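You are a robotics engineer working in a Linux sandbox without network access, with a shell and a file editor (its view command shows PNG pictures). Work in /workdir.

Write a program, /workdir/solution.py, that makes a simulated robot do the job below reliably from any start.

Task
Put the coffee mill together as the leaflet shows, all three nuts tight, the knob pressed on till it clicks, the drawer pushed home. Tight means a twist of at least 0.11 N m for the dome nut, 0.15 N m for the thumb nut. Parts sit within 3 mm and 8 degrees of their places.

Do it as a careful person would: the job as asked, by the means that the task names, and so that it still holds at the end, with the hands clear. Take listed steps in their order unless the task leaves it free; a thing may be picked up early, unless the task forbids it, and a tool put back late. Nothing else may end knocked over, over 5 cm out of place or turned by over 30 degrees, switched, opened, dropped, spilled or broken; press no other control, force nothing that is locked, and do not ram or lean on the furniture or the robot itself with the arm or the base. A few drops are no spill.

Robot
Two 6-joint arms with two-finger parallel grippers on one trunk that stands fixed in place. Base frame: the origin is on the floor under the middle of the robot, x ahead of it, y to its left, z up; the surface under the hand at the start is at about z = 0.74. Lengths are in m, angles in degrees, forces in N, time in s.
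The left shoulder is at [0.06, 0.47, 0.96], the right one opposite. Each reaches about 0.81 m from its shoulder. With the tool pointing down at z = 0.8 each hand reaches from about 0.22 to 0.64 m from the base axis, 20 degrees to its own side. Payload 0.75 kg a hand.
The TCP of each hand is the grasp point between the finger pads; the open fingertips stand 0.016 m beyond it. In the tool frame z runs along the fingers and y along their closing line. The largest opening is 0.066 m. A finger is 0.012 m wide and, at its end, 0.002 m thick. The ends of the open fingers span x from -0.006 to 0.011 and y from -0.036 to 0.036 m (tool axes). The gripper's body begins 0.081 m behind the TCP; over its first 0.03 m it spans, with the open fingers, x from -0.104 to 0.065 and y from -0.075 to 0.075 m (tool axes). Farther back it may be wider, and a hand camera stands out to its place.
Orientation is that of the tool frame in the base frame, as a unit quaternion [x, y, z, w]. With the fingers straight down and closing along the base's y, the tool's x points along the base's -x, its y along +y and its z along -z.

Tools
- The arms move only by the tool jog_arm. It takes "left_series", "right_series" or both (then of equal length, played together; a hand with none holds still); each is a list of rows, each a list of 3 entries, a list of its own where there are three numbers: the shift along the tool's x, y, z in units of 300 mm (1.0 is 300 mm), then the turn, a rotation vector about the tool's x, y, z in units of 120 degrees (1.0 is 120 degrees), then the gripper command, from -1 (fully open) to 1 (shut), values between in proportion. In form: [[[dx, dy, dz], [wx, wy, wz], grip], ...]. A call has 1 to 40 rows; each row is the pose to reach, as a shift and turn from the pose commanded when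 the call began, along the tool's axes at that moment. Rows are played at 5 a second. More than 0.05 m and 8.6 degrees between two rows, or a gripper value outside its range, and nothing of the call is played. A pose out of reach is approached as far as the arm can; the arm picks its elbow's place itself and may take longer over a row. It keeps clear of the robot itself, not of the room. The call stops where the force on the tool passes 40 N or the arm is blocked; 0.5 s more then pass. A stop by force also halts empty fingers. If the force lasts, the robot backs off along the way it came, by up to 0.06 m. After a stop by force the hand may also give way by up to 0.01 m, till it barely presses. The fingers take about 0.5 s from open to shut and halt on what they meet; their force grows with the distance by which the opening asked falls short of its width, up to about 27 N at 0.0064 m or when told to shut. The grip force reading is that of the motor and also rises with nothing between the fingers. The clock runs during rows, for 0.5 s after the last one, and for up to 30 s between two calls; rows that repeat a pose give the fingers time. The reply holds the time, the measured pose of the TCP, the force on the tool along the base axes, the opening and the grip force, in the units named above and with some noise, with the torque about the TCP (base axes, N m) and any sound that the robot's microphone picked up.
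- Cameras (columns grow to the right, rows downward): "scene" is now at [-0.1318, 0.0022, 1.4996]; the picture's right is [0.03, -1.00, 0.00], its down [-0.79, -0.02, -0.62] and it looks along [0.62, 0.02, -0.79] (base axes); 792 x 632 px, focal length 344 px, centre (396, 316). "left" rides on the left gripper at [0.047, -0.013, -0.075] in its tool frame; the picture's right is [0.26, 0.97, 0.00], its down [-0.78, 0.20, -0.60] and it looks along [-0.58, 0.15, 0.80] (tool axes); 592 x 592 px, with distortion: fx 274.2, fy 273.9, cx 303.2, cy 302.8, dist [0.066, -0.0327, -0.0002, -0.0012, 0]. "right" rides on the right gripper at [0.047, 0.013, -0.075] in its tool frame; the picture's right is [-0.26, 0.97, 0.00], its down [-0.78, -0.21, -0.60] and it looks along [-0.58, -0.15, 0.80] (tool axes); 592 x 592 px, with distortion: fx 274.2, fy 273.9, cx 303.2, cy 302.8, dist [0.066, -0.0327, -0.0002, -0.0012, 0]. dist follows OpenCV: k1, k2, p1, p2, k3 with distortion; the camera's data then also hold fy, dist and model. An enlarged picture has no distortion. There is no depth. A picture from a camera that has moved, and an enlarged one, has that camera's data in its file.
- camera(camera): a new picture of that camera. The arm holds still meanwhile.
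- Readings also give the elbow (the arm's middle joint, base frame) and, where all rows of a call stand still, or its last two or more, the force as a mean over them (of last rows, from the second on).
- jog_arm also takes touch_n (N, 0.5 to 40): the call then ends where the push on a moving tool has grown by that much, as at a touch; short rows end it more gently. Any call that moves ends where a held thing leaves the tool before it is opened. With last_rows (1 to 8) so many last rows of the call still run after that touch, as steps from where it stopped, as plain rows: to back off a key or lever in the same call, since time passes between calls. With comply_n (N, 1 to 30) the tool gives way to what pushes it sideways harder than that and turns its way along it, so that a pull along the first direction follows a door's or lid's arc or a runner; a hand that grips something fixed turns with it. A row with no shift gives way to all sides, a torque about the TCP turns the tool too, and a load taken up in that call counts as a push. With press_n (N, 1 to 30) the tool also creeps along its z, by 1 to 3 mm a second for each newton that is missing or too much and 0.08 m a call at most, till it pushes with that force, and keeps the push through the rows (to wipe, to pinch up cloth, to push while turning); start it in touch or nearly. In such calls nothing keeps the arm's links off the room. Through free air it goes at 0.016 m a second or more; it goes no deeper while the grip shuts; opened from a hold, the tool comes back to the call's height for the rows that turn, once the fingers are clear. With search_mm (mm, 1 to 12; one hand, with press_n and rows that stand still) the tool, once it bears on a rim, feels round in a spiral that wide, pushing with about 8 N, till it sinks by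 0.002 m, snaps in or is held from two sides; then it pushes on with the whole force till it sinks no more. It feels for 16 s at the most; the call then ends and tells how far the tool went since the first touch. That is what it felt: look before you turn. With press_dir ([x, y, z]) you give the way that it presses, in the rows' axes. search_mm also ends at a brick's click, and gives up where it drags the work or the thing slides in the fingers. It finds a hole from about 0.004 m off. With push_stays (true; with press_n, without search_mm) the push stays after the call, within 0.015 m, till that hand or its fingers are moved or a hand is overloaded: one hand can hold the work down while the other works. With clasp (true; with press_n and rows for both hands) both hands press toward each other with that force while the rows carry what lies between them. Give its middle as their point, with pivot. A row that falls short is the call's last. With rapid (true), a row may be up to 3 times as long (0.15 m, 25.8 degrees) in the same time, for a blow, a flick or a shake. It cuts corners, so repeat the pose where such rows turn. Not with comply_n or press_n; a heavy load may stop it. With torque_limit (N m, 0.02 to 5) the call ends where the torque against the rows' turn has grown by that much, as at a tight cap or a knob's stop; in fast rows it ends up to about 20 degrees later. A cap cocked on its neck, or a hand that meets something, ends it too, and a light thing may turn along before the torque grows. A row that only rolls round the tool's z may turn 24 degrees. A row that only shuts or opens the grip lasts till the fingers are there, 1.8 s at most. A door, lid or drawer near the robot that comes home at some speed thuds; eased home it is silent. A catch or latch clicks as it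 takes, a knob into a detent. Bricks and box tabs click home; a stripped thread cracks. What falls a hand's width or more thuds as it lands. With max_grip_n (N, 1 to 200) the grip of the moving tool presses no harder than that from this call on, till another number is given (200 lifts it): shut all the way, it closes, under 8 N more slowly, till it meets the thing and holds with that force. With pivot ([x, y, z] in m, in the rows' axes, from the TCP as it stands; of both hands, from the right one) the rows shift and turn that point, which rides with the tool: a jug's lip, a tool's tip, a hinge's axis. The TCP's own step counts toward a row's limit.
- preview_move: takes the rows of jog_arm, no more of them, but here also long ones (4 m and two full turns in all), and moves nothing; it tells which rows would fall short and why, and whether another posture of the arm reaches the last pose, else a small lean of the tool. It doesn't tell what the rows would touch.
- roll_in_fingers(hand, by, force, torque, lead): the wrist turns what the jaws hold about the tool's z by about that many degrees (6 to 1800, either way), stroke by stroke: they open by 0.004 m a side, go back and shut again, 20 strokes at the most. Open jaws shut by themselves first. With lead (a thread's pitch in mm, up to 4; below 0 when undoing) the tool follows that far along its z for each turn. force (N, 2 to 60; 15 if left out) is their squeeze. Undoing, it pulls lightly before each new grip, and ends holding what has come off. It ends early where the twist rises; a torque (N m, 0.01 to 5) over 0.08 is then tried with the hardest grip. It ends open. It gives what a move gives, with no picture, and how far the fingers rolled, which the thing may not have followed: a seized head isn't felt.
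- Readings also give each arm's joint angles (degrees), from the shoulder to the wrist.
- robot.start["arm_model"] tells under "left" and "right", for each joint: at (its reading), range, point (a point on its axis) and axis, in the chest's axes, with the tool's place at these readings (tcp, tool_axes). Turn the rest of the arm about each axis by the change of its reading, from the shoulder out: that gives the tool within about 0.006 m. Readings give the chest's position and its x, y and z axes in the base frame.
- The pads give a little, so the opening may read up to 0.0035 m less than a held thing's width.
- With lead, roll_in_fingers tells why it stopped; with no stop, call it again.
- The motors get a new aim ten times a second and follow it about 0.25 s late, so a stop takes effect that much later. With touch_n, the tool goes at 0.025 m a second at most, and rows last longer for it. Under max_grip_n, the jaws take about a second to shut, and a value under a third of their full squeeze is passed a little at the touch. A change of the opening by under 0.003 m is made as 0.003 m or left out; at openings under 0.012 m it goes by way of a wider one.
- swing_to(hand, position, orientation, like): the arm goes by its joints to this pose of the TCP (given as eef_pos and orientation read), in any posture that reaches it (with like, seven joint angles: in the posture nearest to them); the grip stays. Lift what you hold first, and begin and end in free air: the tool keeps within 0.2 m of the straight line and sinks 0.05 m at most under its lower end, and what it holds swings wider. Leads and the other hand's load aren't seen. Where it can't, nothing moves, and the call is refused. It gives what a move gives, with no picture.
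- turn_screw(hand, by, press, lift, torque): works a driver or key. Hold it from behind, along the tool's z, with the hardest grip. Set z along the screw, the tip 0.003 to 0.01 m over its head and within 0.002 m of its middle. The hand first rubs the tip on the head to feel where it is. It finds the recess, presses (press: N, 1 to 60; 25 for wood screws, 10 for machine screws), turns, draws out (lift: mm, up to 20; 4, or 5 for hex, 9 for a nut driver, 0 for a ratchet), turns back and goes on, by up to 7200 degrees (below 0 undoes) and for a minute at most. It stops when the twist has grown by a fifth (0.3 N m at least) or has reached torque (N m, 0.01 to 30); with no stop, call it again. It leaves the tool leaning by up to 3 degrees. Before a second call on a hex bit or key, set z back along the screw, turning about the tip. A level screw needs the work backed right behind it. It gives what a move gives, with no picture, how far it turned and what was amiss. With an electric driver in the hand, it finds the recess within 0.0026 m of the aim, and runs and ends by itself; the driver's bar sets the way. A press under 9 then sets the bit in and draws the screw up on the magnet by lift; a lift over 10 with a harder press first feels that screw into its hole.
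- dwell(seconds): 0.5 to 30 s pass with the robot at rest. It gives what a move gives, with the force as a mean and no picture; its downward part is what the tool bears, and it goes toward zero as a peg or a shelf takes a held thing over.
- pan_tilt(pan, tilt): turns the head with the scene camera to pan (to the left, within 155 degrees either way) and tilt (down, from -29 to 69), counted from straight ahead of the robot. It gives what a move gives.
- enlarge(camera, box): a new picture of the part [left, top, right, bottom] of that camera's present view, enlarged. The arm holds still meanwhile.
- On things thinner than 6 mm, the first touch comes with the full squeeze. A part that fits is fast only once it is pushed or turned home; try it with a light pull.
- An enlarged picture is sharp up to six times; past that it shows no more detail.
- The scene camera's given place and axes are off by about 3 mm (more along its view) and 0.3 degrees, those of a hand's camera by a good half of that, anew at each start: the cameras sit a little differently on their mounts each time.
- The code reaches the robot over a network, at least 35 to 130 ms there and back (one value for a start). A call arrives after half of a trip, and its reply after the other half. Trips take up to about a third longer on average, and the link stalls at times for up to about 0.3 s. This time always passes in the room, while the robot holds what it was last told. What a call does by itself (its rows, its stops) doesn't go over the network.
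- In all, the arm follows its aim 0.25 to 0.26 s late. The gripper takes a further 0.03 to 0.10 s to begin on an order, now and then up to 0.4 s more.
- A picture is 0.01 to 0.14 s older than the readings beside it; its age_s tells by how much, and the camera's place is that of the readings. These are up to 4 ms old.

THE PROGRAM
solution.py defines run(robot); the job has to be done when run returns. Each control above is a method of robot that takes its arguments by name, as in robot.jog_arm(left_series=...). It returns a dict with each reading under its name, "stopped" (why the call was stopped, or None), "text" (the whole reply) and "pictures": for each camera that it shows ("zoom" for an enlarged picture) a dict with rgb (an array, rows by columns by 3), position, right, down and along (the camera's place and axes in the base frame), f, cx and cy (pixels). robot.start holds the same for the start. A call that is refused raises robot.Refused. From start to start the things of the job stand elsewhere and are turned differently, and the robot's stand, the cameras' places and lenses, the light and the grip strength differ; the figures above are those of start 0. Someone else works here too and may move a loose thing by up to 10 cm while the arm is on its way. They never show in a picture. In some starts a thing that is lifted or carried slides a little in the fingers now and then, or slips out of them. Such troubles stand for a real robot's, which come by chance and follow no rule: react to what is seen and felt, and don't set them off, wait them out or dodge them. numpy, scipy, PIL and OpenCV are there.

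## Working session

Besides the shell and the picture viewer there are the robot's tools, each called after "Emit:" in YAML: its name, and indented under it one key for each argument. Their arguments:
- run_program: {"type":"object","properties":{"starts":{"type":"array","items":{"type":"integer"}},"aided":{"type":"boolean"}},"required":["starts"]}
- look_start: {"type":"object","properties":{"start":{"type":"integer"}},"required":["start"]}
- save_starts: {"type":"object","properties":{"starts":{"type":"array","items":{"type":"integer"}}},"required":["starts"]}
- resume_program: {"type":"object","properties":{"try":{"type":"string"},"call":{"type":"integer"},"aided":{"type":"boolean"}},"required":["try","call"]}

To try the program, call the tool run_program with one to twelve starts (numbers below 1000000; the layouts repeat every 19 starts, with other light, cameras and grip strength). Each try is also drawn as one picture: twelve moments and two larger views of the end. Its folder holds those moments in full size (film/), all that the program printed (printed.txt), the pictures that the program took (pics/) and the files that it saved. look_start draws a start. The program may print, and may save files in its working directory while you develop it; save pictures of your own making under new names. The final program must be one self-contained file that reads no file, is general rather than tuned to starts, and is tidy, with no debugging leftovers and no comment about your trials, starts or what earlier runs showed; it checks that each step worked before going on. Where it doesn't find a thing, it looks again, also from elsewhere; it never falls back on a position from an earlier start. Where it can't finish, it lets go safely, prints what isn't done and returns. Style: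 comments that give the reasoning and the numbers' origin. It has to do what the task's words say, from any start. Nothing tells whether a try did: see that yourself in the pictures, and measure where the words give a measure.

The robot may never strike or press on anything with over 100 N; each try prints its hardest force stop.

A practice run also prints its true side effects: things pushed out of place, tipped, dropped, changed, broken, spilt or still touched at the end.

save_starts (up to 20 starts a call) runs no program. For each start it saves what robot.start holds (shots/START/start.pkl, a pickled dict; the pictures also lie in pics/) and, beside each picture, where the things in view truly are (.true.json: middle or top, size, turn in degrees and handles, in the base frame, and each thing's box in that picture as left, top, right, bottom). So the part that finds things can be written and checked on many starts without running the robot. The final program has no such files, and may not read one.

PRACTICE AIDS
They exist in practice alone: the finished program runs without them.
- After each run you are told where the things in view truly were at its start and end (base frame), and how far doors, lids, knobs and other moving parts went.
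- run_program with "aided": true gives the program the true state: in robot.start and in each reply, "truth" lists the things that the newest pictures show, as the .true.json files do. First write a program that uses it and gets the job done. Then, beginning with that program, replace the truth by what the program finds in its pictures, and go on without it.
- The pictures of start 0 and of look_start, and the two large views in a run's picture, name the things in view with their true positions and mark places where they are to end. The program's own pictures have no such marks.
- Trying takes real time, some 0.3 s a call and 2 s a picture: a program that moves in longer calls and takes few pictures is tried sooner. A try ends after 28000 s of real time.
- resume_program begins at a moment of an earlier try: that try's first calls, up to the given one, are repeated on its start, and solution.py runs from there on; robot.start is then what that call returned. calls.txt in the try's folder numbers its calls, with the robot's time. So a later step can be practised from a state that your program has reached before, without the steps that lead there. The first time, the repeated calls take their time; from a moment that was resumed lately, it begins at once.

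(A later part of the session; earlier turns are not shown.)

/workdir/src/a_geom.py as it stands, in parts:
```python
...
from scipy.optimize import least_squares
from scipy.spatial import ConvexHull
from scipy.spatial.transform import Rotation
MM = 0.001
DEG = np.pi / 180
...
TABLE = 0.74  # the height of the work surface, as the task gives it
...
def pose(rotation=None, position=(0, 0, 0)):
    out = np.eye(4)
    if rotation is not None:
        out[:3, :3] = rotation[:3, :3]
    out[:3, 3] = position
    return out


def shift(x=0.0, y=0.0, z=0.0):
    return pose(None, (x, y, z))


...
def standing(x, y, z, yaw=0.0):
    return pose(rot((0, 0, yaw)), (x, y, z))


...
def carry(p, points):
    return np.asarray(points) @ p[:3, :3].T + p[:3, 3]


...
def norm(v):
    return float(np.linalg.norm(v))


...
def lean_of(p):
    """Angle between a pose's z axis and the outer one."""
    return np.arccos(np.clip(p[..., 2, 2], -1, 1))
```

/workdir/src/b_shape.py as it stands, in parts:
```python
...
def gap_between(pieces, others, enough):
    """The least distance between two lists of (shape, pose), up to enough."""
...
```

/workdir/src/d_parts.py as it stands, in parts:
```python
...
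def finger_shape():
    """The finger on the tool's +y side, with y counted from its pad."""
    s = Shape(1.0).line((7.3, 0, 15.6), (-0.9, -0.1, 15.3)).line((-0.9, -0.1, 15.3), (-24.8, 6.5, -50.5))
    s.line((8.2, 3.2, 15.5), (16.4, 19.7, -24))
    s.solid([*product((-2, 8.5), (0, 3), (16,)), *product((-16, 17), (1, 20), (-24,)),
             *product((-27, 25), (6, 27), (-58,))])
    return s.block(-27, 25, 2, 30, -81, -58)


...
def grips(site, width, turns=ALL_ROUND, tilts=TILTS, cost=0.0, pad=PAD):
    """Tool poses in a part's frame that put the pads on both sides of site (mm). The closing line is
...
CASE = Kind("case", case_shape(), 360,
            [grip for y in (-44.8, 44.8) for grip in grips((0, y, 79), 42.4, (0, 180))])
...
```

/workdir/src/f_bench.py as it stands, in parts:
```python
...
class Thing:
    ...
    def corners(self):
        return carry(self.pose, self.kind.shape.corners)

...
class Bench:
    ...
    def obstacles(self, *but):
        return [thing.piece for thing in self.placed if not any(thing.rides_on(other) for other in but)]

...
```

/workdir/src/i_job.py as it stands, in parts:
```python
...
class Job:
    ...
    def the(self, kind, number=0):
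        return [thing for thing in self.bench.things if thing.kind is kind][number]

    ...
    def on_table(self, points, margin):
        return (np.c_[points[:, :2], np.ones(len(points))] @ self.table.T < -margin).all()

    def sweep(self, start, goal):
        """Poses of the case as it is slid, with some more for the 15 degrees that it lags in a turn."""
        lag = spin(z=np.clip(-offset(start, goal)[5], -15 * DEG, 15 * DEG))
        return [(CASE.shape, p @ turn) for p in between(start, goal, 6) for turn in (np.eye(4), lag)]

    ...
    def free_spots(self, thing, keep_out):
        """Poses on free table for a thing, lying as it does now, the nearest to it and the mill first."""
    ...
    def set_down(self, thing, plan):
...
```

```bash
cd /workdir; cat src/h_hands.py src/i_job.py
```

```text
# ---------------------------------------------------------------- picking and putting

Plan = namedtuple("Plan", "arm grip goal cost")
HOVER = 0.045  # a descent this long lets the arm settle on its line, and the camera sees past the part


class Hands:
    """Chooses how to hold a thing, picks it up and puts it down."""

    def __init__(self, bench):
        self.bench = bench

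    @staticmethod
    def effort(arm, tools, height):
        """Strain at the tool poses and above them, and a charge for tilting the hand."""
        strain = np.maximum(arm.strain(tools), arm.strain(shift(z=height) @ tools))
        return strain + ((np.pi - lean_of(tools)) / (40 * DEG)) ** 2

    def room(self, arm, tool, width, height, obstacles, least=1.5 * MM):
        """The widest of two openings with which the hand can come down on a tool pose, else None."""
        for spare in (16 * MM, 8 * MM):
            gap = min(width + spare, arm.OPEN)
            rooms = (self.bench.clearance(arm, arm.links.inverse(shift(z=z) @ tool), gap, obstacles, 0.01)
                     for z in np.r_[0, 0.008, np.arange(0.02, height, 0.02), height])
            if all(table > least - MM and rest > least for table, rest in rooms):
                return gap
        return None

    def plan(self, thing, start, goals, height=HOVER, upright=False, limit=np.inf, alone=False):
        """The easiest way to take a thing from start to one of the goals in one grip, or None.
        height is how far above the goal the descent begins; upright asks for no tilt."""
        kind, goals = thing.kind, np.array(goals)
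        extra = np.array([grip.cost for grip in kind.grips])
        if upright:
            extra[lean_of(kind.tools) < np.pi - DEG] = np.inf
        costs = np.array([self.effort(arm, start @ kind.tools, HOVER) + extra
                          + self.effort(arm, goals[:, None] @ kind.tools, height) for arm in self.bench.arms])
        others, known = [] if alone else self.bench.obstacles(thing, *self.bench.arms), {}

        def free(arm, place, grip, height):
            tool = place @ grip.tool
            key = (arm, *tool.round(4).flat)
            if key not in known:
                known[key] = self.room(arm, tool, grip.width, height, others + [(kind.shape, place)]) is not None
            return known[key]

        for index in np.argsort(costs, axis=None)[:np.count_nonzero(costs < limit)]:
            a, n, g = np.unravel_index(index, costs.shape)
            arm, grip = self.bench.arms[a], kind.grips[g]
            if free(arm, start, grip, HOVER) and free(arm, goals[n], grip, height):
                return Plan(arm, grip, goals[n], costs[a, n, g])
        return None

    def close_look(self, arm, thing):
        """Measure a thing on the table in this arm's own frame."""
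        if thing.kind is CASE:
            doubt, picture = Doubt(thing, 4, (0.6, 0.6, 1.5)), self.bench.snap(arm)
        else:
            margin = np.array(list(product((-1, 1), (-1, 1), (0,)))) * 0.01
            picture = self.bench.snap(arm, (thing.corners[:, None] + margin).reshape(-1, 3))
            turning = thing.kind.period or lean_of(thing.pose) > 30 * DEG
            doubt = Doubt(thing, (5, 5, 1.5), (0.5, 0.5, 5 if turning else 0), thing.corners.mean(0))
        if self.bench.measure([picture], [doubt])[thing] < 0.5:
            raise Trouble(f"the {thing.kind.name} is not where it was seen")

    def pick(self, thing, plan):
        """Close the jaws on a thing."""
        arm, grip = plan.arm, plan.grip
        arm.opening = arm.OPEN
        for _ in range(3):
            aimed = thing.pose @ grip.tool
            self.bench.travel(arm, shift(z=HOVER) @ aimed)
            self.close_look(arm, thing)
            change = offset(aimed, thing.pose @ grip.tool)
            if norm(change[:2]) < 8 * MM and norm(change[3:]) < 10 * DEG:
                break
        tool = thing.pose @ grip.tool
        arm.reach(tool)
        opening = self.room(arm, tool, grip.width, HOVER, self.bench.obstacles(), least=-2 * MM)
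        if opening is None:
            raise Trouble(f"no room for the fingers round the {thing.kind.name}")
        arm.opening = opening
        if arm.creep(tool, near=MM) > 3 * MM:
            raise Trouble(f"the fingers met something above the {thing.kind.name}")
        miss = inv(tool) @ arm.pose
        print('pick', thing.kind.name, arm.side, 'miss', (miss[:3, 3] / MM).round(1), (rotvec(miss) / DEG).round(1))  # dev
        arm.set_opening(0.0)
        print('gap', arm.gap, grip.width)  # dev
        # The pads give, so the opening reads up to 3.5 mm less than the width.
        if not -5 * MM < arm.gap - grip.width < 2 * MM:
            raise Trouble(f"the jaws missed the {thing.kind.name}")
        thing.attach(arm)
        if thing.kind is not CASE:
            # The jaws have drawn the part into their middle.
            thing.local = shift(y=-carry(thing.local @ grip.tool, PAD)[1]) @ thing.local

    def release(self, thing, parent=None, height=HOVER):
        arm = thing.parent
        thing.attach(parent)
        arm.set_opening(arm.gap + 12 * MM)
        arm.rise(height)

    def held_doubt(self, thing):
        """A held thing can slide along the pads and swing about the closing line."""
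        return Doubt(thing, (1.5, 0.5, 1.5), (1, 3, 2 if thing.kind.period else 0), PAD)


# ---------------------------------------------------------------- the job

SHAFT_TIP = 0.112  # above the cone burr's foot
LEAD_IN = 0.035  # how far above the first touch a part is measured and lined up

# Where a part sits on its parent, how far above that it first meets something (entry), and on how
# much of the last way down the fit is close (snug).
Seat = namedtuple("Seat", "parent local entry snug")


class Job:
    def __init__(self, robot):
        self.bench = Bench(robot)
        self.hands = Hands(self.bench)
        self.table = None

    def the(self, kind, number=0):
        return [thing for thing in self.bench.things if thing.kind is kind][number]

    # -------- the work spot

    def drawer_push(self, case):
        """Tool poses that press the open fingertips on the drawer's front, each side of its knob. The hand
        leans away from the case."""
        return np.array([case @ grip.tool for grip in grips((0, -69.4, 22), 0, (90,), (30, 36, 42), pad=np.array([0, 0, 0.016]))])

    def spot_costs(self, spots):
        """How hard the job is with the case at each of the spots. The nuts need the hand upright, which
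        the arms manage only close to the robot; the other parts should be in reach of both hands."""
        def least(arm, tools):
            return self.hands.effort(arm, spots[:, None] @ tools, LEAD_IN).min(1)

        arms, upright = self.bench.arms, np.array([grip.tool for grip in grips((0, 0, 0), 0, tilts=(0,))])
        costs = sum(np.min([least(arm, shift(x, 0, z) @ upright) for arm in arms], 0)
                    for x, z in ((-0.07, 0.11), (0.07, 0.11), (0, 0.185)))
        costs += np.min([least(arm, self.drawer_push(shift(y=-0.08))) + least(arm, self.drawer_push(np.eye(4)))
                         for arm in arms], 0) / 2
        return costs + sum(np.minimum(least(arm, shift(z=0.176) @ SPRING.tools), 3) for arm in arms)

    def on_table(self, points, margin):
        return (np.c_[points[:, :2], np.ones(len(points))] @ self.table.T < -margin).all()

    def sweep(self, start, goal):
        """Poses of the case as it is slid, with some more for the 15 degrees that it lags in a turn."""
        lag = spin(z=np.clip(-offset(start, goal)[5], -15 * DEG, 15 * DEG))
        return [(CASE.shape, p @ turn) for p in between(start, goal, 6) for turn in (np.eye(4), lag)]

    def in_the_way(self, start, goal):
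        case, sweep = self.the(CASE), self.sweep(start, goal)
        return [thing for thing in self.bench.placed if thing is not case and (
            gap_between([thing.piece], sweep[-2:-1], 0.04) < 0.04 or gap_between([thing.piece], sweep, 0.015) < 0.015)]

    def slide_plan(self, goal):
        """A grip with which one arm can slide the case all the way to goal, or None."""
        case = self.the(CASE)
        plan = self.hands.plan(case, case.pose, [goal], alone=True)
        if plan is not None:
            overshoot = spin(z=np.clip(offset(case.pose, goal)[5], -20 * DEG, 20 * DEG))
            tools = np.array([case.pose, *between(case.pose, goal, 8), goal @ overshoot]) @ plan.grip.tool
            postures = plan.arm.links.inverse(tools)
            if np.isfinite(plan.arm.strain(tools)).all() and np.abs(np.diff(postures, axis=0)).max() < 90 * DEG:
                return plan
        return None

    def choose_spot(self):
        """Where to slide the case next, and how; None if it stands well enough."""
        here = self.the(CASE).pose
        spots = [standing(x, y, TABLE, yaw * DEG) for x in np.arange(0.3, 0.43, 0.02) for y in np.arange(-0.15, 0.151, 0.03)
                 for yaw in (-30, -15, 0, 15, 30, 150, 165, 180, 195, 210)]
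        spots = np.array([spot for spot in spots if self.on_table(carry(spot, CASE.shape.corners), 0.005)])
        costs = self.spot_costs(spots)
        if self.spot_costs(here[None])[0] < costs.min() + 2:
            return None
        costs += [3 * norm(step[:3]) + 0.4 * norm(step[3:]) for step in (offset(here, spot) for spot in spots)]
        # Where no arm can do it in one go, the case goes part of the way first.
        for share in ([1] * 6, [1, 1, 1, 0, 0, 0.5], [1, 1, 1, 0, 0, 0], [0.5] * 6):
            choices = []
            for index in np.argsort(costs)[:40]:
                if choices and costs[index] > min(cost for cost, *_ in choices):
                    break
                goal = nudged(here, offset(here, spots[index]) * share)
                plan = self.slide_plan(goal)
                if plan is not None and self.on_table(carry(goal, CASE.shape.corners), -0.01):
                    blockers = self.in_the_way(here, goal)
                    if all(thing.kind.grips for thing in blockers):
                        choices.append((costs[index] + 0.5 * len(blockers), plan, blockers))
            if choices:
                return min(choices, key=lambda choice: choice[0])[1:]
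        raise Trouble("no arm can move the case within reach")

    def place_case(self):
        """Slide the case to where the arms reach it from above. It is too heavy to be lifted."""
        case = self.the(CASE)
        for _ in range(5):
            choice = self.choose_spot()
            if choice is None:
                return
            plan, blockers = choice
            print('slide', plan.arm.side, plan.goal[:3, 3] / MM, yaw_of(plan.goal) / DEG, [t.kind.name for t in blockers])  # dev
            for thing in blockers:
                self.set_aside(thing, self.sweep(case.pose, plan.goal))
            arm = plan.arm
            self.hands.pick(case, plan)
            for _ in range(3):
                # The case turns less than the hand, so it is measured and the rest is made up.
                arm.line(level(plan.goal, case.pose) @ inv(case.local), 0.06)
                if self.bench.measure([self.bench.snap(arm)], [Doubt(case, 2, (1, 1, 8), PAD)])[case] < 0.5:
                    raise Trouble("the case slipped from the jaws")
                if abs(offset(case.pose, plan.goal)[5]) < 5 * DEG:
                    break
            arm.play([arm.read])
            self.hands.release(case)
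            self.see_case(arm, 4, 2)
        raise Trouble("the case does not get within reach")

    def see_case(self, arm, shifts, turns):
        case = self.the(CASE)
        case.local = standing(*case.local[:2, 3], TABLE, yaw_of(case.local))
        doubt = Doubt(case, shifts, (0.6, 0.6, turns), carry(case.pose, [0, 0, 0.08]))
        if self.bench.measure([self.bench.snap(arm)], [doubt])[case] < 0.5:
            raise Trouble("the case is not where it was seen")

    # -------- moving parts about the table

    def free_spots(self, thing, keep_out):
        """Poses on free table for a thing, lying as it does now, the nearest to it and the mill first."""
        rest = shift(*-thing.corners.mean(0)[:2]) @ thing.pose
        rest = shift(z=TABLE - carry(rest, thing.kind.shape.corners)[:, 2].min()) @ rest
        reach = np.linalg.norm(carry(rest, thing.kind.shape.corners)[:, :2], axis=1).max()
        ring = reach * np.array([(np.cos(a), np.sin(a), 0) for a in np.arange(8) * np.pi / 4])
        others = self.bench.obstacles(thing) + keep_out
        skin = np.vstack([carry(at, shape.skin)[:, :2] for shape, at in others])
        turning = thing.kind.period or lean_of(rest) > 30 * DEG
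        ends = thing.pose[:2, 3], self.the(CASE).pose[:2, 3]
        places = product(np.arange(0.26, 0.6, 0.03), np.arange(-0.39, 0.4, 0.03))
        for x, y in sorted(places, key=lambda p: norm(p - ends[0]) + norm(p - ends[1]) + 2 * abs(p[0] - 0.33)):
            if self.on_table(ring + (x, y, 0), 0.025) and np.hypot(*(skin - (x, y)).T).min() > reach + 0.04:
                yield [standing(x, y, 0, yaw) @ rest for yaw in np.arange(0, 360, 15) * DEG], turning

    def set_down(self, thing, plan):
        arm, kind = plan.arm, thing.kind
        self.lift(thing, plan)
        self.bench.travel(arm, shift(z=HOVER) @ plan.goal @ inv(thing.local))
        self.see_held(thing)
        goal = plan.goal
        print('down', arm.creep(shift(z=-4 * MM) @ goal @ inv(thing.local), thing.local[:3, 3]))  # dev
        self.hands.release(thing)
        thing.local = goal

    def set_aside(self, thing, keep_out):
        for goals, _ in self.free_spots(thing, keep_out):
            plan = self.hands.plan(thing, thing.pose, goals, limit=6)
            if plan is not None:
                return self.set_down(thing, plan)
        raise Trouble(f"there is no free spot for the {thing.kind.name}")

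    def lift(self, thing, plan):
        self.hands.pick(thing, plan)
        plan.arm.rise(HOVER)

    def see_held(self, thing):
        arm = thing.parent
        if self.bench.measure([self.bench.snap(arm, thing.corners)], [self.hands.held_doubt(thing)])[thing] < 0.4:
            raise Trouble(f"the {thing.kind.name} has slipped in the fingers")

    def fetch(self, thing, goals, height, upright=False):
        """Lift a thing with a grip that suits one of the goals. If there is none, it is first set down
        where another grip or the other hand can take it."""
        plan = self.hands.plan(thing, thing.pose, goals, height, upright, limit=7)
        if plan is None:
            self.set_down(thing, self.relay(thing, goals, height, upright))
            plan = self.hands.plan(thing, thing.pose, goals, height, upright)
        print('plan', thing.kind.name, plan.arm.side, round(plan.cost, 2), 'tilt', 180 - lean_of(plan.grip.tool) / DEG)  # dev
        self.lift(thing, plan)
        return plan

    def relay(self, thing, goals, height, upright):
        for limit in (3.5, 6, np.inf):
            for spots, turning in self.free_spots(thing, []):
                if self.hands.plan(thing, thing.pose, spots, limit=2 * limit) is None:
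                    continue
                if turning:
                    spots = [spot for spot in spots[::2] if self.hands.plan(thing, spot, goals, height, upright, limit)]
                elif self.hands.plan(thing, spots[0], goals, height, upright, limit) is None:
                    continue
                plan = self.hands.plan(thing, thing.pose, spots, limit=2 * limit) if spots else None
                if plan is not None:
                    print('relay', thing.kind.name, plan.arm.side, plan.goal[:3, 3] / MM, plan.cost)  # dev
                    return plan
        raise Trouble(f"no hand can take the {thing.kind.name} to its place")

    # -------- fitting parts

    def mill_doubts(self):
        case, cone = self.the(CASE), self.the(CONE)
        doubts = [Doubt(case, 2.5, (0.5, 0.5, 0.8), carry(case.pose, [0, 0, 0.09]))]
        if cone.parent is case:
            # The shaft has play in its bearing; it leans less once the bush holds it.
            lean = 0.5 if self.the(BUSH).parent is case else 1.5
            doubts.append(Doubt(cone, (0.1, 0.1, 0.3), (lean, lean, 5)))
        return doubts

    def line_up(self, thing, target):
        """Measure the held part and the mill in the same pictures, one of them enlarged round the target."""
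        arm = thing.parent
        near = np.array(list(product((-0.015, 0.015), repeat=3))) + target
        pictures = [self.bench.snap(arm), self.bench.snap(arm, np.vstack([thing.corners, near]))]
        found = self.bench.measure(pictures, [self.hands.held_doubt(thing), *self.mill_doubts()])
        if found[self.the(CASE)] < 0.5:
            raise Trouble("the case is not where it was seen")
        if found[thing] < 0.4:
            raise Trouble(f"the {thing.kind.name} has slipped in the fingers")

    def lower(self, thing, goal, **options):
        goal = thing.kind.nearest(goal, thing.pose)
        return thing.parent.creep(goal @ inv(thing.local), thing.local[:3, 3], **options)

    def bring(self, thing, seat, upright=False):
        """Fetch a part and lower it till it is about to meet its seat."""
        def goal(z):
            return seat.parent.pose @ seat.local @ shift(z=z)

        plan = self.fetch(thing, thing.kind.twins(goal(0)), seat.entry + LEAD_IN, upright)
        self.bench.travel(plan.arm, shift(z=seat.entry + LEAD_IN) @ plan.goal @ inv(thing.local))
        self.line_up(thing, goal(seat.entry)[:3, 3])
        if seat.entry > seat.snug:
            # First the bore goes over the shaft's tip, wherever that leans. The hopper's is 29 mm up.
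            tip = carry(self.the(CONE).pose, [0, 0, SHAFT_TIP - (0.029 if thing.kind is HOPPER else 0)])
            self.lower(thing, pose(goal(0), tip), near=2 * MM)
            if thing.kind in (RING, HOPPER):
                self.lower(thing, goal(seat.snug + 0.02), near=6 * MM)
                self.line_up(thing, goal(seat.snug)[:3, 3])
        self.lower(thing, goal(seat.snug), near=1.5 * MM)
        return plan.arm

    def put_in(self, thing, seat):
        arm = self.bring(thing, seat)
        left = self.lower(thing, seat.parent.pose @ seat.local @ shift(z=-MM), guided=True) - MM
        print('seated', thing.kind.name, left / MM)  # dev
        self.hands.release(thing, seat.parent, seat.entry + LEAD_IN)
        self.check(arm, thing, seat)

    def check(self, arm, thing, seat):
        thing.local = thing.kind.nearest(seat.local, thing.local)
        pictures = [self.bench.snap(arm), self.bench.snap(arm, thing.corners)]
        doubts = self.mill_doubts() + [Doubt(thing, (0.5, 0.5, 2), (1, 1, 2 if thing.kind.period else 0))] * (thing.kind is not CONE)
        self.bench.measure(pictures, doubts)
        print('check', thing.kind.name, offset(seat.local, thing.local)[:3] / MM, lean_of(thing.local) / DEG, [(t['centre'], t['yaw'], t['tilt'], t['foot_top_z']) for t in self.bench.robot.truth if TRUE_NAMES.get(t['name']) in (thing.kind, CASE)])  # dev

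    def seats(self):
        case, cone, crank = self.the(CASE), self.the(CONE), self.the(CRANK)

        def seat(parent, x, z, entry, snug):
            return Seat(parent, shift(x * MM, 0, z * MM), entry * MM, snug * MM)

        return {CONE: seat(case, 0, 64, 8, 8), RING: seat(case, 0, 72, 104, 8), HOPPER: seat(case, 0, 80, 96, 13),
                BUSH: seat(case, 0, 109, 67, 9), SPRING: seat(cone, 0, 63, 49, 37), COLLAR: seat(cone, 0, 79, 33, 22),
                CRANK: seat(cone, 0, 88, 24, 13), DOME_NUT: seat(cone, 0, 98, 14, 14), KNOB: seat(crank, 72, 10, 15, 15),
                THUMB_NUT: [seat(case, x, 83, 10, 10) for x in (-70, 70)]}


def level(goal, p):
    """The pose p slid over the table to the place and yaw of goal."""
    return nudged(p, np.r_[goal[:2, 3] - p[:2, 3], 0, 0, 0, wrap(yaw_of(goal) - yaw_of(p))])
```

```bash
cd /workdir; cat dev/hooks.py dev/x1.py dev/x2.py dev/build.sh dev/resume.py dev/p1.py dev/mont.py; ls runs; ls shots/0 shots/0/pics
```

```text
# ================================================================ development hooks
import pickle, time, io, base64, zlib, traceback
np.set_printoptions(precision=3, suppress=True, linewidth=220)
KINDS = {k.name: k for k in list(globals().values()) if isinstance(k, Kind)}
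TRUE_NAMES = {'mill case': CASE, 'cone burr': CONE, 'ring burr': RING, 'bean hopper': HOPPER, 'thumb nut': THUMB_NUT, 'shaft bush': BUSH,
              'burr spring': SPRING, 'thrust collar': COLLAR, 'mill crank': CRANK, 'dome nut': DOME_NUT, 'crank knob': KNOB,
              'grounds drawer': DRAWER, 'parts block': BLOCK, 'coffee mill leaflet': LEAFLET}


class Spy:
    """Counts calls and keeps the last truth."""
    def __init__(self, robot, calls=0):
        self.r, self.start, self.Refused, self.calls, self.t, self.pics = robot, robot.start, robot.Refused, calls, 0, 0
        self.truth = robot.start.get('truth') or []; self.all = list(self.truth)

    def __getattr__(self, name):
        def call(**kw):
            r = getattr(self.r, name)(**kw)
            self.calls += 1
            self.pics += len(r.get('pictures') or {})
            self.t = r.get('t', self.t)
            if r.get('pictures'): self.truth = r.get('truth') or []; self.all += self.truth
            extra = [l for l in r['text'].split('\n') if name not in ('camera', 'enlarge') and not any(l.startswith(k) for k in ('t:', 'left_', 'right_', 'chest', 'head pan', 'left joints', 'right joints', 'truth'))]
            if extra or r['stopped']: print(f'   [{self.calls} {name}]', r['stopped'], ' | '.join(extra)[:400])
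            return r
        return call


def true_pose(t):
    k = TRUE_NAMES[t['name']]
    W = standing(*t['centre'][:2], t['foot_top_z'][0], t['yaw'] * DEG)
    if t['tilt'] > 45:
        return standing(*t['centre'], t['yaw'] * DEG + np.pi) @ spin(y=t['tilt'] * DEG) @ shift(*-k.shape.middle)
    return W @ shift(*(-k.shape.middle * [1, 1, 0]))


COUNT = [0]
def fitted(self, pictures, sights, x, slots):
    COUNT[0] += 1
    ims = []
    for p in pictures:
        im = p.rgb.copy()
        for own in sights.values():
            for s in own:
                if s.picture is p and len(s.points):
                    for u in np.rint(p.pixels(carry(s.place(x), s.points))).astype(int):
                        im[max(u[1], 0):u[1] + 2, max(u[0], 0):u[0] + 2] = (0, 255, 0)
        ims.append(im)
    names = '+'.join(t.kind.name.split()[0] for t in slots)
    h = max(i.shape[0] for i in ims)
    cv2.imwrite(f'ov{COUNT[0]:03d}_{names}.jpg', np.hstack([np.pad(i, ((0, h - i.shape[0]), (0, 0), (0, 0))) for i in ims])[..., ::-1], [1, 85])
    with open(f'fit{COUNT[0]:03d}.pkl', 'wb') as f:
        pickle.dump(dict(pics=self.robot.pics, cams=[(p.pose, p.given, p.f, p.centre) for p in pictures], arms=[(a.side, a.pose, a.gap) for a in self.arms],
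                         things=[(t.kind.name, t.local, self.things.index(t.parent) if t.parent in self.things else getattr(t.parent, 'side', None)) for t in self.things],
                         doubts=[(self.things.index(t), d.axes, d.spread, d.pivot, x[sl]) for t, (d, sl) in slots.items()], truth=self.robot.truth), f)
    print(f' fit {COUNT[0]} call {self.robot.calls} t {self.robot.t}:', '; '.join(
        f'{t.kind.name} {(x[sl] @ d.axes)[:3] / MM} {(x[sl] @ d.axes)[3:] / DEG}'.replace('  ', ' ') for t, (d, sl) in
        [(t, (d, sl)) for t, (d, sl) in slots.items()]), '|', ' '.join(f'{t.kind.name.split()[0]}:' + '/'.join(f'{s.support:.2f}({len(s.points)})' for s in own) for t, own in sights.items()))
Bench.fitted = fitted
np.set_printoptions(precision=1, suppress=True, linewidth=220)


class _P(pickle.Pickler):
    def persistent_id(self, o):
        if isinstance(o, Spy): return 'robot'
        if isinstance(o, Kind): return 'kind:' + o.name
        if isinstance(o, Picture): return 'pic:' + repr((o.f, o.centre.tolist(), o.size.tolist()))
    def reducer_override(self, o):
        if type(o).__name__ in ('Arm', 'Linkage', 'Thing', 'Bench', 'Hands', 'Job', 'Survey'):
            return (getattr, (Make(), 'x')) if False else (dict, (), None, None, iter([('__cls__', type(o).__name__), *o.__dict__.items()]))
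        return NotImplemented


def dump_state(obj, name):
    with open(name, 'wb') as f: _P(f).dump((obj, obj.bench.robot.calls, COUNT[0]))


def load_state(blob, robot):
    class U(pickle.Unpickler):
        def persistent_load(self, i):
            if i == 'robot': return robot
            if i.startswith('kind:'): return KINDS[i[5:]]
            f, c, s = eval(i[4:]); p = Picture.__new__(Picture); p.f, p.centre, p.size = f, np.array(c), np.array(s); return p
    raw, robot.calls, COUNT[0] = U(io.BytesIO(zlib.decompress(base64.b64decode(blob)))).load()
    memo = {}
    def build(o):
        if id(o) in memo: return memo[id(o)]
        if isinstance(o, dict) and '__cls__' in o:
            cls = globals()[o['__cls__']]; n = memo[id(o)] = cls.__new__(cls)
            n.__dict__.update({k: build(v) for k, v in o.items() if k != '__cls__'}); return n
        if type(o) is list: n = memo[id(o)] = []; n += [build(v) for v in o]; return n
        if type(o) is dict: return {k: build(v) for k, v in o.items()}
        return o
    return build(raw)


def truth_things(bench, noise=2 * MM):
    rng = np.random.default_rng(1)
    for t in bench.robot.all:
        if t['name'] in TRUE_NAMES and t['centre'][0] < 1:
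            k, W = TRUE_NAMES[t['name']], true_pose(t)
            if not any(o.kind is k and norm(o.pose[:3, 3] - W[:3, 3]) < .02 for o in bench.things):
                bench.things.append(Thing(k, shift(*(rng.normal(size=2) * noise), 0) @ W))
    print([(t.kind.name) for t in bench.things])


def checkpoint(job, name):
    dump_state(job, f'state_{name}.pkl'); print(f'=== {name} at call', job.bench.robot.calls, 't', job.bench.robot.t, 'cpu', round(time.process_time()))


def run(robot):
    robot = Spy(robot)
    job = Job(robot); bench = job.bench
    job.table = np.array([[-1, 0, .245], [1, 0, -.9], [0, 1, -.7], [0, -1, -.6]])
    for arm in bench.arms: bench.park(arm)
    robot.camera(camera='scene'); truth_things(bench)
    bench.calibrate(job.the(CASE)); truth_things(bench)
    checkpoint(job, 'calib')
    job.place_case()
    checkpoint(job, 'case')
    seats = job.seats()
    for kind in (CONE, RING, HOPPER):
        job.put_in(job.the(kind), seats[kind]); checkpoint(job, kind.name.split()[0])


def run(robot):
    robot = Spy(robot)
    hands = load_state(BLOB, robot); bench = hands.bench; case = bench.things[0]
    tc = lambda: [(t['centre'], t['yaw'], t['tilt'], t['foot_top_z']) for t in robot.truth if 'case' in t['name']]
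    for goal in (standing(0.35, 0.04, TABLE, -20 * DEG), standing(0.42, 0.02, TABLE, 40 * DEG)):
        plan = hands.plan(case, case.pose, [goal]); arm = plan.arm
        print(arm.side, plan.cost)
        hands.pick(case, plan)
        for g in between(arm.pose, plan.goal @ inv(case.local), 3):
            arm.line(g, 0.06); print('lag', offset(arm.pose, g)[:3] / MM, offset(arm.pose, g)[3:] / DEG, arm.force, arm.torque, arm.gap)
            bench.measure([bench.snap(arm)], [Doubt(case, 2, 3, PAD)]); print('case', case.pose[:3, 3] / MM, rotvec(case.pose) / DEG, tc())
        arm.command = arm.read.copy(); arm.play([arm.command])
        hands.release(case)
        bench.measure([bench.snap(arm)], [Doubt(case, 4, 3, case.pose[:3, 3] + [0, 0, .08])]); print('case', case.pose[:3, 3] / MM, rotvec(case.pose) / DEG, tc())
    bench.park(arm)
#!/bin/bash
# usage: build.sh [dev tail files...]
cd /workdir; cat src/*.py dev/hooks.py "$@" > solution.py; python -m py_compile solution.py && python -c "
import time;t=time.time();exec(open('/workdir/solution.py').read());print('import',round(time.time()-t,2))"
# usage: resume.py state.pkl  -> writes dev/blob.py and prints the call number
import sys,base64,zlib,pickletools
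raw=open(sys.argv[1],'rb').read()
open('/workdir/dev/blob.py','w').write('\nBLOB = '+repr(base64.b64encode(zlib.compress(raw)).decode())+'\n')
import sys,json,glob
exec(''.join(open(f).read() for f in sorted(glob.glob('/workdir/src/*.py')))+open('/workdir/dev/hooks.py').read())
class Fake:
    Refused=Exception
    def __init__(s,n): s.start=pickle.load(open(f'/workdir/shots/{n}/start.pkl','rb'))
def layout(n):
    job=Job(Fake(n)); T={}
    for f in glob.glob(f'/workdir/shots/{n}/pics/*.true.json'):
        for t in json.load(open(f))['things']:
            if t['name'] in TRUE_NAMES and t['centre'][0]<1: T[(t['name'],*t['centre'])]=t
    job.bench.things=[Thing(TRUE_NAMES[t['name']],true_pose(t)) for t in T.values()]
    edge=.295 if n in (6,11) else .15 if n==4 else .245
    job.table=np.array([[-1,0,edge],[1,0,-.9],[0,1,-.7],[0,-1,-.6]])
    return job
if __name__=='__main__':
  for n in map(int,sys.argv[1:] or range(19)):
    job=layout(n); case=job.the(CASE); t0=time.time(); print(n,case.pose[:2,3]/MM,round(yaw_of(case.pose)/DEG),end=': ')
    for k in range(4):
        try: c=job.choose_spot()
        except Trouble as e: print(e,end=''); break
        if c is None: break
        plan,bl=c; print('->',plan.arm.side,round(plan.cost,1),plan.goal[:2,3]/MM,round(yaw_of(plan.goal)/DEG),[t.kind.name for t in bl],end=' ')
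        for t in bl: job.bench.things.remove(t)
        case.local=plan.goal
    print('cost',job.spot_costs(case.pose[None]),round(time.time()-t0,1),'s')
import sys,pickle
from PIL import Image, ImageDraw
def mont(ims,out,cols=3,size=None,tags=None,rot=False):
    ims=[Image.fromarray(i) if not isinstance(i,Image.Image) else i for i in ims]
    if rot: ims=[i.rotate(180) for i in ims]
    w,h=(size,size) if size else ims[0].size
    W=Image.new('RGB',(cols*w,((len(ims)+cols-1)//cols)*h))
    for i,im in enumerate(ims):
        im=im.copy()
        if size: 
            k=size/max(im.size); im=im.resize((int(im.size[0]*k),int(im.size[1]*k)),Image.LANCZOS)
        if tags: ImageDraw.Draw(im).text((3,3),str(tags[i]),fill=(255,0,255))
        W.paste(im,((i%cols)*w,(i//cols)*h))
    W.save(out)
002_start0
003_start0
004_start0
005_start0
006_start0
006_start2
006_start7
007_start0
008_start0
009_start0
010_start0
011_start8
012_start8
013_start8
014_start13
015_start0
016_start0
017_start0
018_start0
019_start0
019_start1
019_start8
shots/0:
pics
start.pkl

shots/0/pics:
000_left.json
000_left.png
000_left.true.json
000_right.json
000_right.png
000_right.true.json
000_scene.json
000_scene.png
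000_scene.true.json
```

```bash
cd /workdir; grep -v creep runs/019_start8/printed.txt | cut -c1-260 | tail -40; grep creep runs/019_start8/printed.txt | tail -12; ls runs/019_start8 runs/019_start8/pics | head -80
```

```text
['case', 'cone burr', 'ring burr', 'hopper', 'bush', 'collar', 'crank', 'drawer', 'thumb nut', 'thumb nut', 'dome nut', 'knob', 'parts block']
 fit 1 call 5 t 9.7: case [ 0.1 -1.3 -0.5] [-0.1 0.5 0.6] | case:0.91(400)
calib [-0.  -0.1 -0.  -0.2 -0.1 -0.4  0.  -0.   0.  -0.   0.   0. ] [ 0.2 -0.8] [ 0.  -0.  -0.   0.1  0.   0. ]
 fit 2 call 7 t 13.8: case [0.4 1.2 0.2] [-0.4 -1.2 -0. ] | case:0.97(400)
calib [-0.2 -0.1 -0.1  0.4  0.3 -1.4  0.   0.   0.   0.   0.   0. ] [-1.5  0.4] [-0.1  0.1  0.2 -1.  -1.3 -0.6]
 fit 3 call 9 t 20.2: case [-0.9 -2.2 2.1] [-0.1 0.2 -0. ] | case:0.95(400)
calib [-0.1  0.  -0.1  0.2 -0.  -1.2  0.  -0.   0.  -0.  -0.  -0. ] [-0.1 -1. ] [-0.6 -0.7  0.8  0.1 -0.   0.3]
 fit 4 call 12 t 30.2: case [ 3.7 -3.9 1.3] [-0.3 0.8 0.9] | case:0.91(400)
calib [-0.1  0.1 -0.2  0.2 -0.1 -1.   0.3  0.2  0.  -1.1 -0.9  1.5] [ 0.3 -1.4] [ 0.1 -0.2  0.1  0.4  0.3  0.3]
 fit 5 call 14 t 34.2: case [-0.7 3.  2.3] [0.2 0.1 0.7] | case:0.88(400)
calib [-0.3  0.1 -0.1  0.2 -0.  -1.2  0.5  0.3 -0.1 -1.7 -1.1  2.4] [ 1.2 -0.2] [ 0.   0.8  0.4 -0.8 -0.3  0.3]
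 fit 6 call 16 t 40.5: case [-1. -1.6 -3.5] [-0.  0.4 0.3] | case:0.87(399)
calib [-0.1  0.1 -0.2  0.2 -0.  -1.2  0.8  0.2 -0.1 -2.1 -0.8  3. ] [ 0.2 -1.3] [-0.1 -0.5 -1.1  0.1  0.   0.4]
['case', 'cone burr', 'ring burr', 'hopper', 'bush', 'collar', 'crank', 'drawer', 'thumb nut', 'thumb nut', 'dome nut', 'knob', 'parts block', 'leaflet', 'spring']
=== calib at call 16 t 40.5 cpu 4
slide left [340.  60. 740.] 3.9739753081879316e-16 []
 fit 7 call 19 t 49.1: case [-0.5 -0.1 -0.2] [-0.3 0.2 -0. ] | case:0.99(374)
pick case left miss [ 0.4 -0.6  0.1] [-0.1 -0.2 -0. ]
gap 0.0497 0.0424
Traceback (most recent call last):
  File "solution.py", line 1431, in run
    job.place_case()
    ~~~~~~~~~~~~~~^^
  File "solution.py", line 1149, in place_case
    self.hands.pick(case, plan)
    ~~~~~~~~~~~~~~~^^^^^^^^^^^^
  File "solution.py", line 1030, in pick
    raise Trouble(f"the jaws missed the {thing.kind.name}")
<run_path>.Trouble: the jaws missed the case
   creep [ -0.4  -0.6 -45. ] [-0.3 -0.1 -0. ] lead [-0.8 -0.3 -4.2] f [-13.4  15.3  -0.9]
   creep [ -2.1   1.5 -32.2] [-0.2  0.2 -0.1] lead [-2.8  1.3 -9.5] f [ 2.1 -1.3  5.2]
   creep [ -1.4   0.9 -17.2] [-0.1  0.3 -0. ] lead [-3.   1.3 -9. ] f [ 2.7 -2.4  5.1]
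   creep [-0.4  0.8 -9.6] [-0.1  0.3 -0. ] lead [-2.5  1.6 -9.1] f [ 3.  -1.8  4.9]
   creep [-0.2  0.8 -5.5] [-0.1  0.3 -0. ] lead [-2.5  1.9 -9.3] f [ 2.5 -1.8  5.5]
   creep [ 0.2  0.5 -2. ] [-0.2  0.2 -0. ] lead [-2.2  2.  -8.3] f [-2.4  1.4  3.9]
   creep [0.3 0.6 0.1] [-0.1  0.2 -0. ] lead [-1.9  2.3 -8. ] f [-0.6  2.8  3.9]
runs/019_start8:
calls.txt
film
film.png
fit001.pkl
fit002.pkl
fit003.pkl
fit004.pkl
fit005.pkl
fit006.pkl
fit007.pkl
ov001_case.jpg
ov002_case.jpg
ov003_case.jpg
ov004_case.jpg
ov005_case.jpg
ov006_case.jpg
ov007_case.jpg
pics
printed.txt
solution.py
state_calib.pkl

runs/019_start8/pics:
000_left.json
000_left.png
000_right.json
000_right.png
000_scene.json
000_scene.png
004_scene.json
004_scene.png
006_left.json
006_left.png
009_left.json
009_left.png
012_left.json
012_left.png
016_right.json
016_right.png
019_right.json
019_right.png
022_right.json
022_right.png
026_left.json
026_left.png
```

View /workdir/start0/pics/000_scene.png

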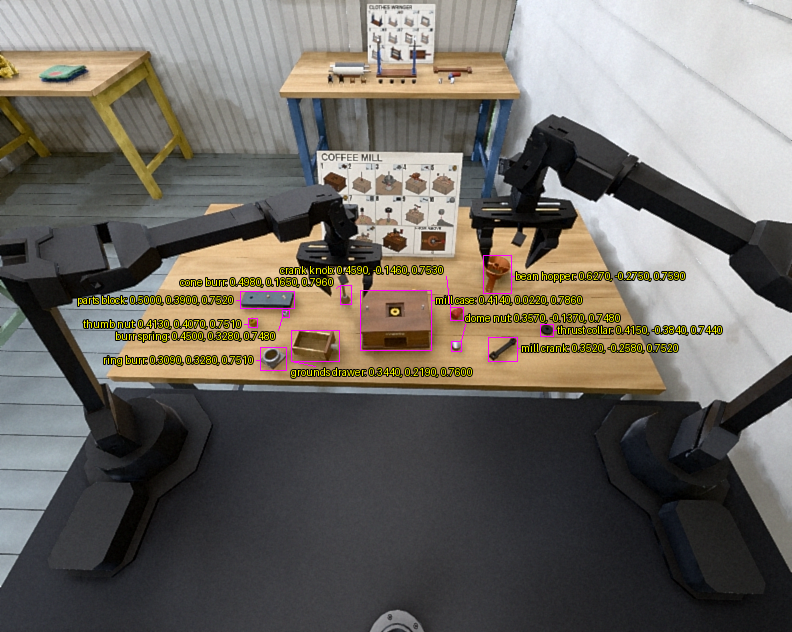

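```bash
cd /workdir; python - <<'E'
import re
def sub(f,a,b,n=1):
    s=open(f).read(); assert s.count(a)>=1,(f,a); open(f,'w').write(s.replace(a,b) if n==0 else s.replace(a,b,n))
sub('src/d_parts.py',"*product((-2, 8.5), (0, 3), (16,))","*product((-6, 11), (0, 3), (16,))")
sub('src/h_hands.py','''        for spare in (16 * MM, 8 * MM):
''','''        for spare in (16 * MM, 8 * MM)[width == CASE.grips[0].width:]:
''')
s=open('src/i_job.py').read()
a=s.index('    def free_spots'); b=s.index('    def set_down')
s=s[:a]+'''    def free_spots(self, thing, keep_out):
        """For each free place on the table, the poses that a thing can have there, lying as it does now.
        Places near to it, to the mill and to the robot come first."""
        rest = shift(*-thing.corners.mean(0)[:2]) @ thing.pose
        rest = shift(z=TABLE - carry(rest, thing.kind.shape.corners)[:, 2].min()) @ rest
        others = self.bench.obstacles(thing) + keep_out
        taken = KDTree(np.vstack([carry(at, shape.skin)[:, :2] for shape, at in others]))
        ends = thing.pose[:2, 3], self.the(CASE).pose[:2, 3]
        places = product(np.arange(0.26, 0.6, 0.03), np.arange(-0.45, 0.46, 0.03))
        for x, y in sorted(places, key=lambda p: norm(p - ends[0]) + norm(p - ends[1]) + 2 * abs(p[0] - 0.33)):
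            spots = [standing(x, y, 0, yaw) @ rest for yaw in np.arange(0, 360, 15) * DEG]
            spots = [spot for spot in spots if self.on_table(carry(spot, thing.kind.shape.corners), 0.02)
                     and taken.query(carry(spot, thing.kind.shape.skin)[:, :2])[0].min() > 0.03
                     and gap_between([(thing.kind.shape, spot)], others, 0.02) >= 0.02]
            if spots:
                yield spots

'''+s[b:]
s=s.replace('''        for goals, _ in self.free_spots(thing, keep_out):
            plan = self.hands.plan(thing, thing.pose, goals, limit=6)
            if plan is not None:
                return self.set_down(thing, plan)
''','''        for limit in (6, np.inf):
            for spots in self.free_spots(thing, keep_out):
                plan = self.hands.plan(thing, thing.pose, spots, limit=limit)
                if plan is not None:
                    return self.set_down(thing, plan)
''')
s=s.replace('''        for limit in (3.5, 6, np.inf):
            for spots, turning in self.free_spots(thing, []):''','''        turning = thing.kind.period or lean_of(thing.pose) > 30 * DEG
        for limit in (3.5, 6, np.inf):
            for spots in self.free_spots(thing, []):''')
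s=s.replace("gap_between([thing.piece], sweep[-2:-1], 0.04) < 0.04","gap_between([thing.piece], sweep[-2:-1], 0.03) < 0.03")
s=s.replace("costs[index] + 0.5 * len(blockers)","costs[index] + len(blockers)")
open('src/i_job.py','w').write(s)
sub('src/a_geom.py','from scipy.spatial import ConvexHull','from scipy.spatial import ConvexHull, KDTree')
E
dev/build.sh dev/x1.py
```

```text
import 0.84
```

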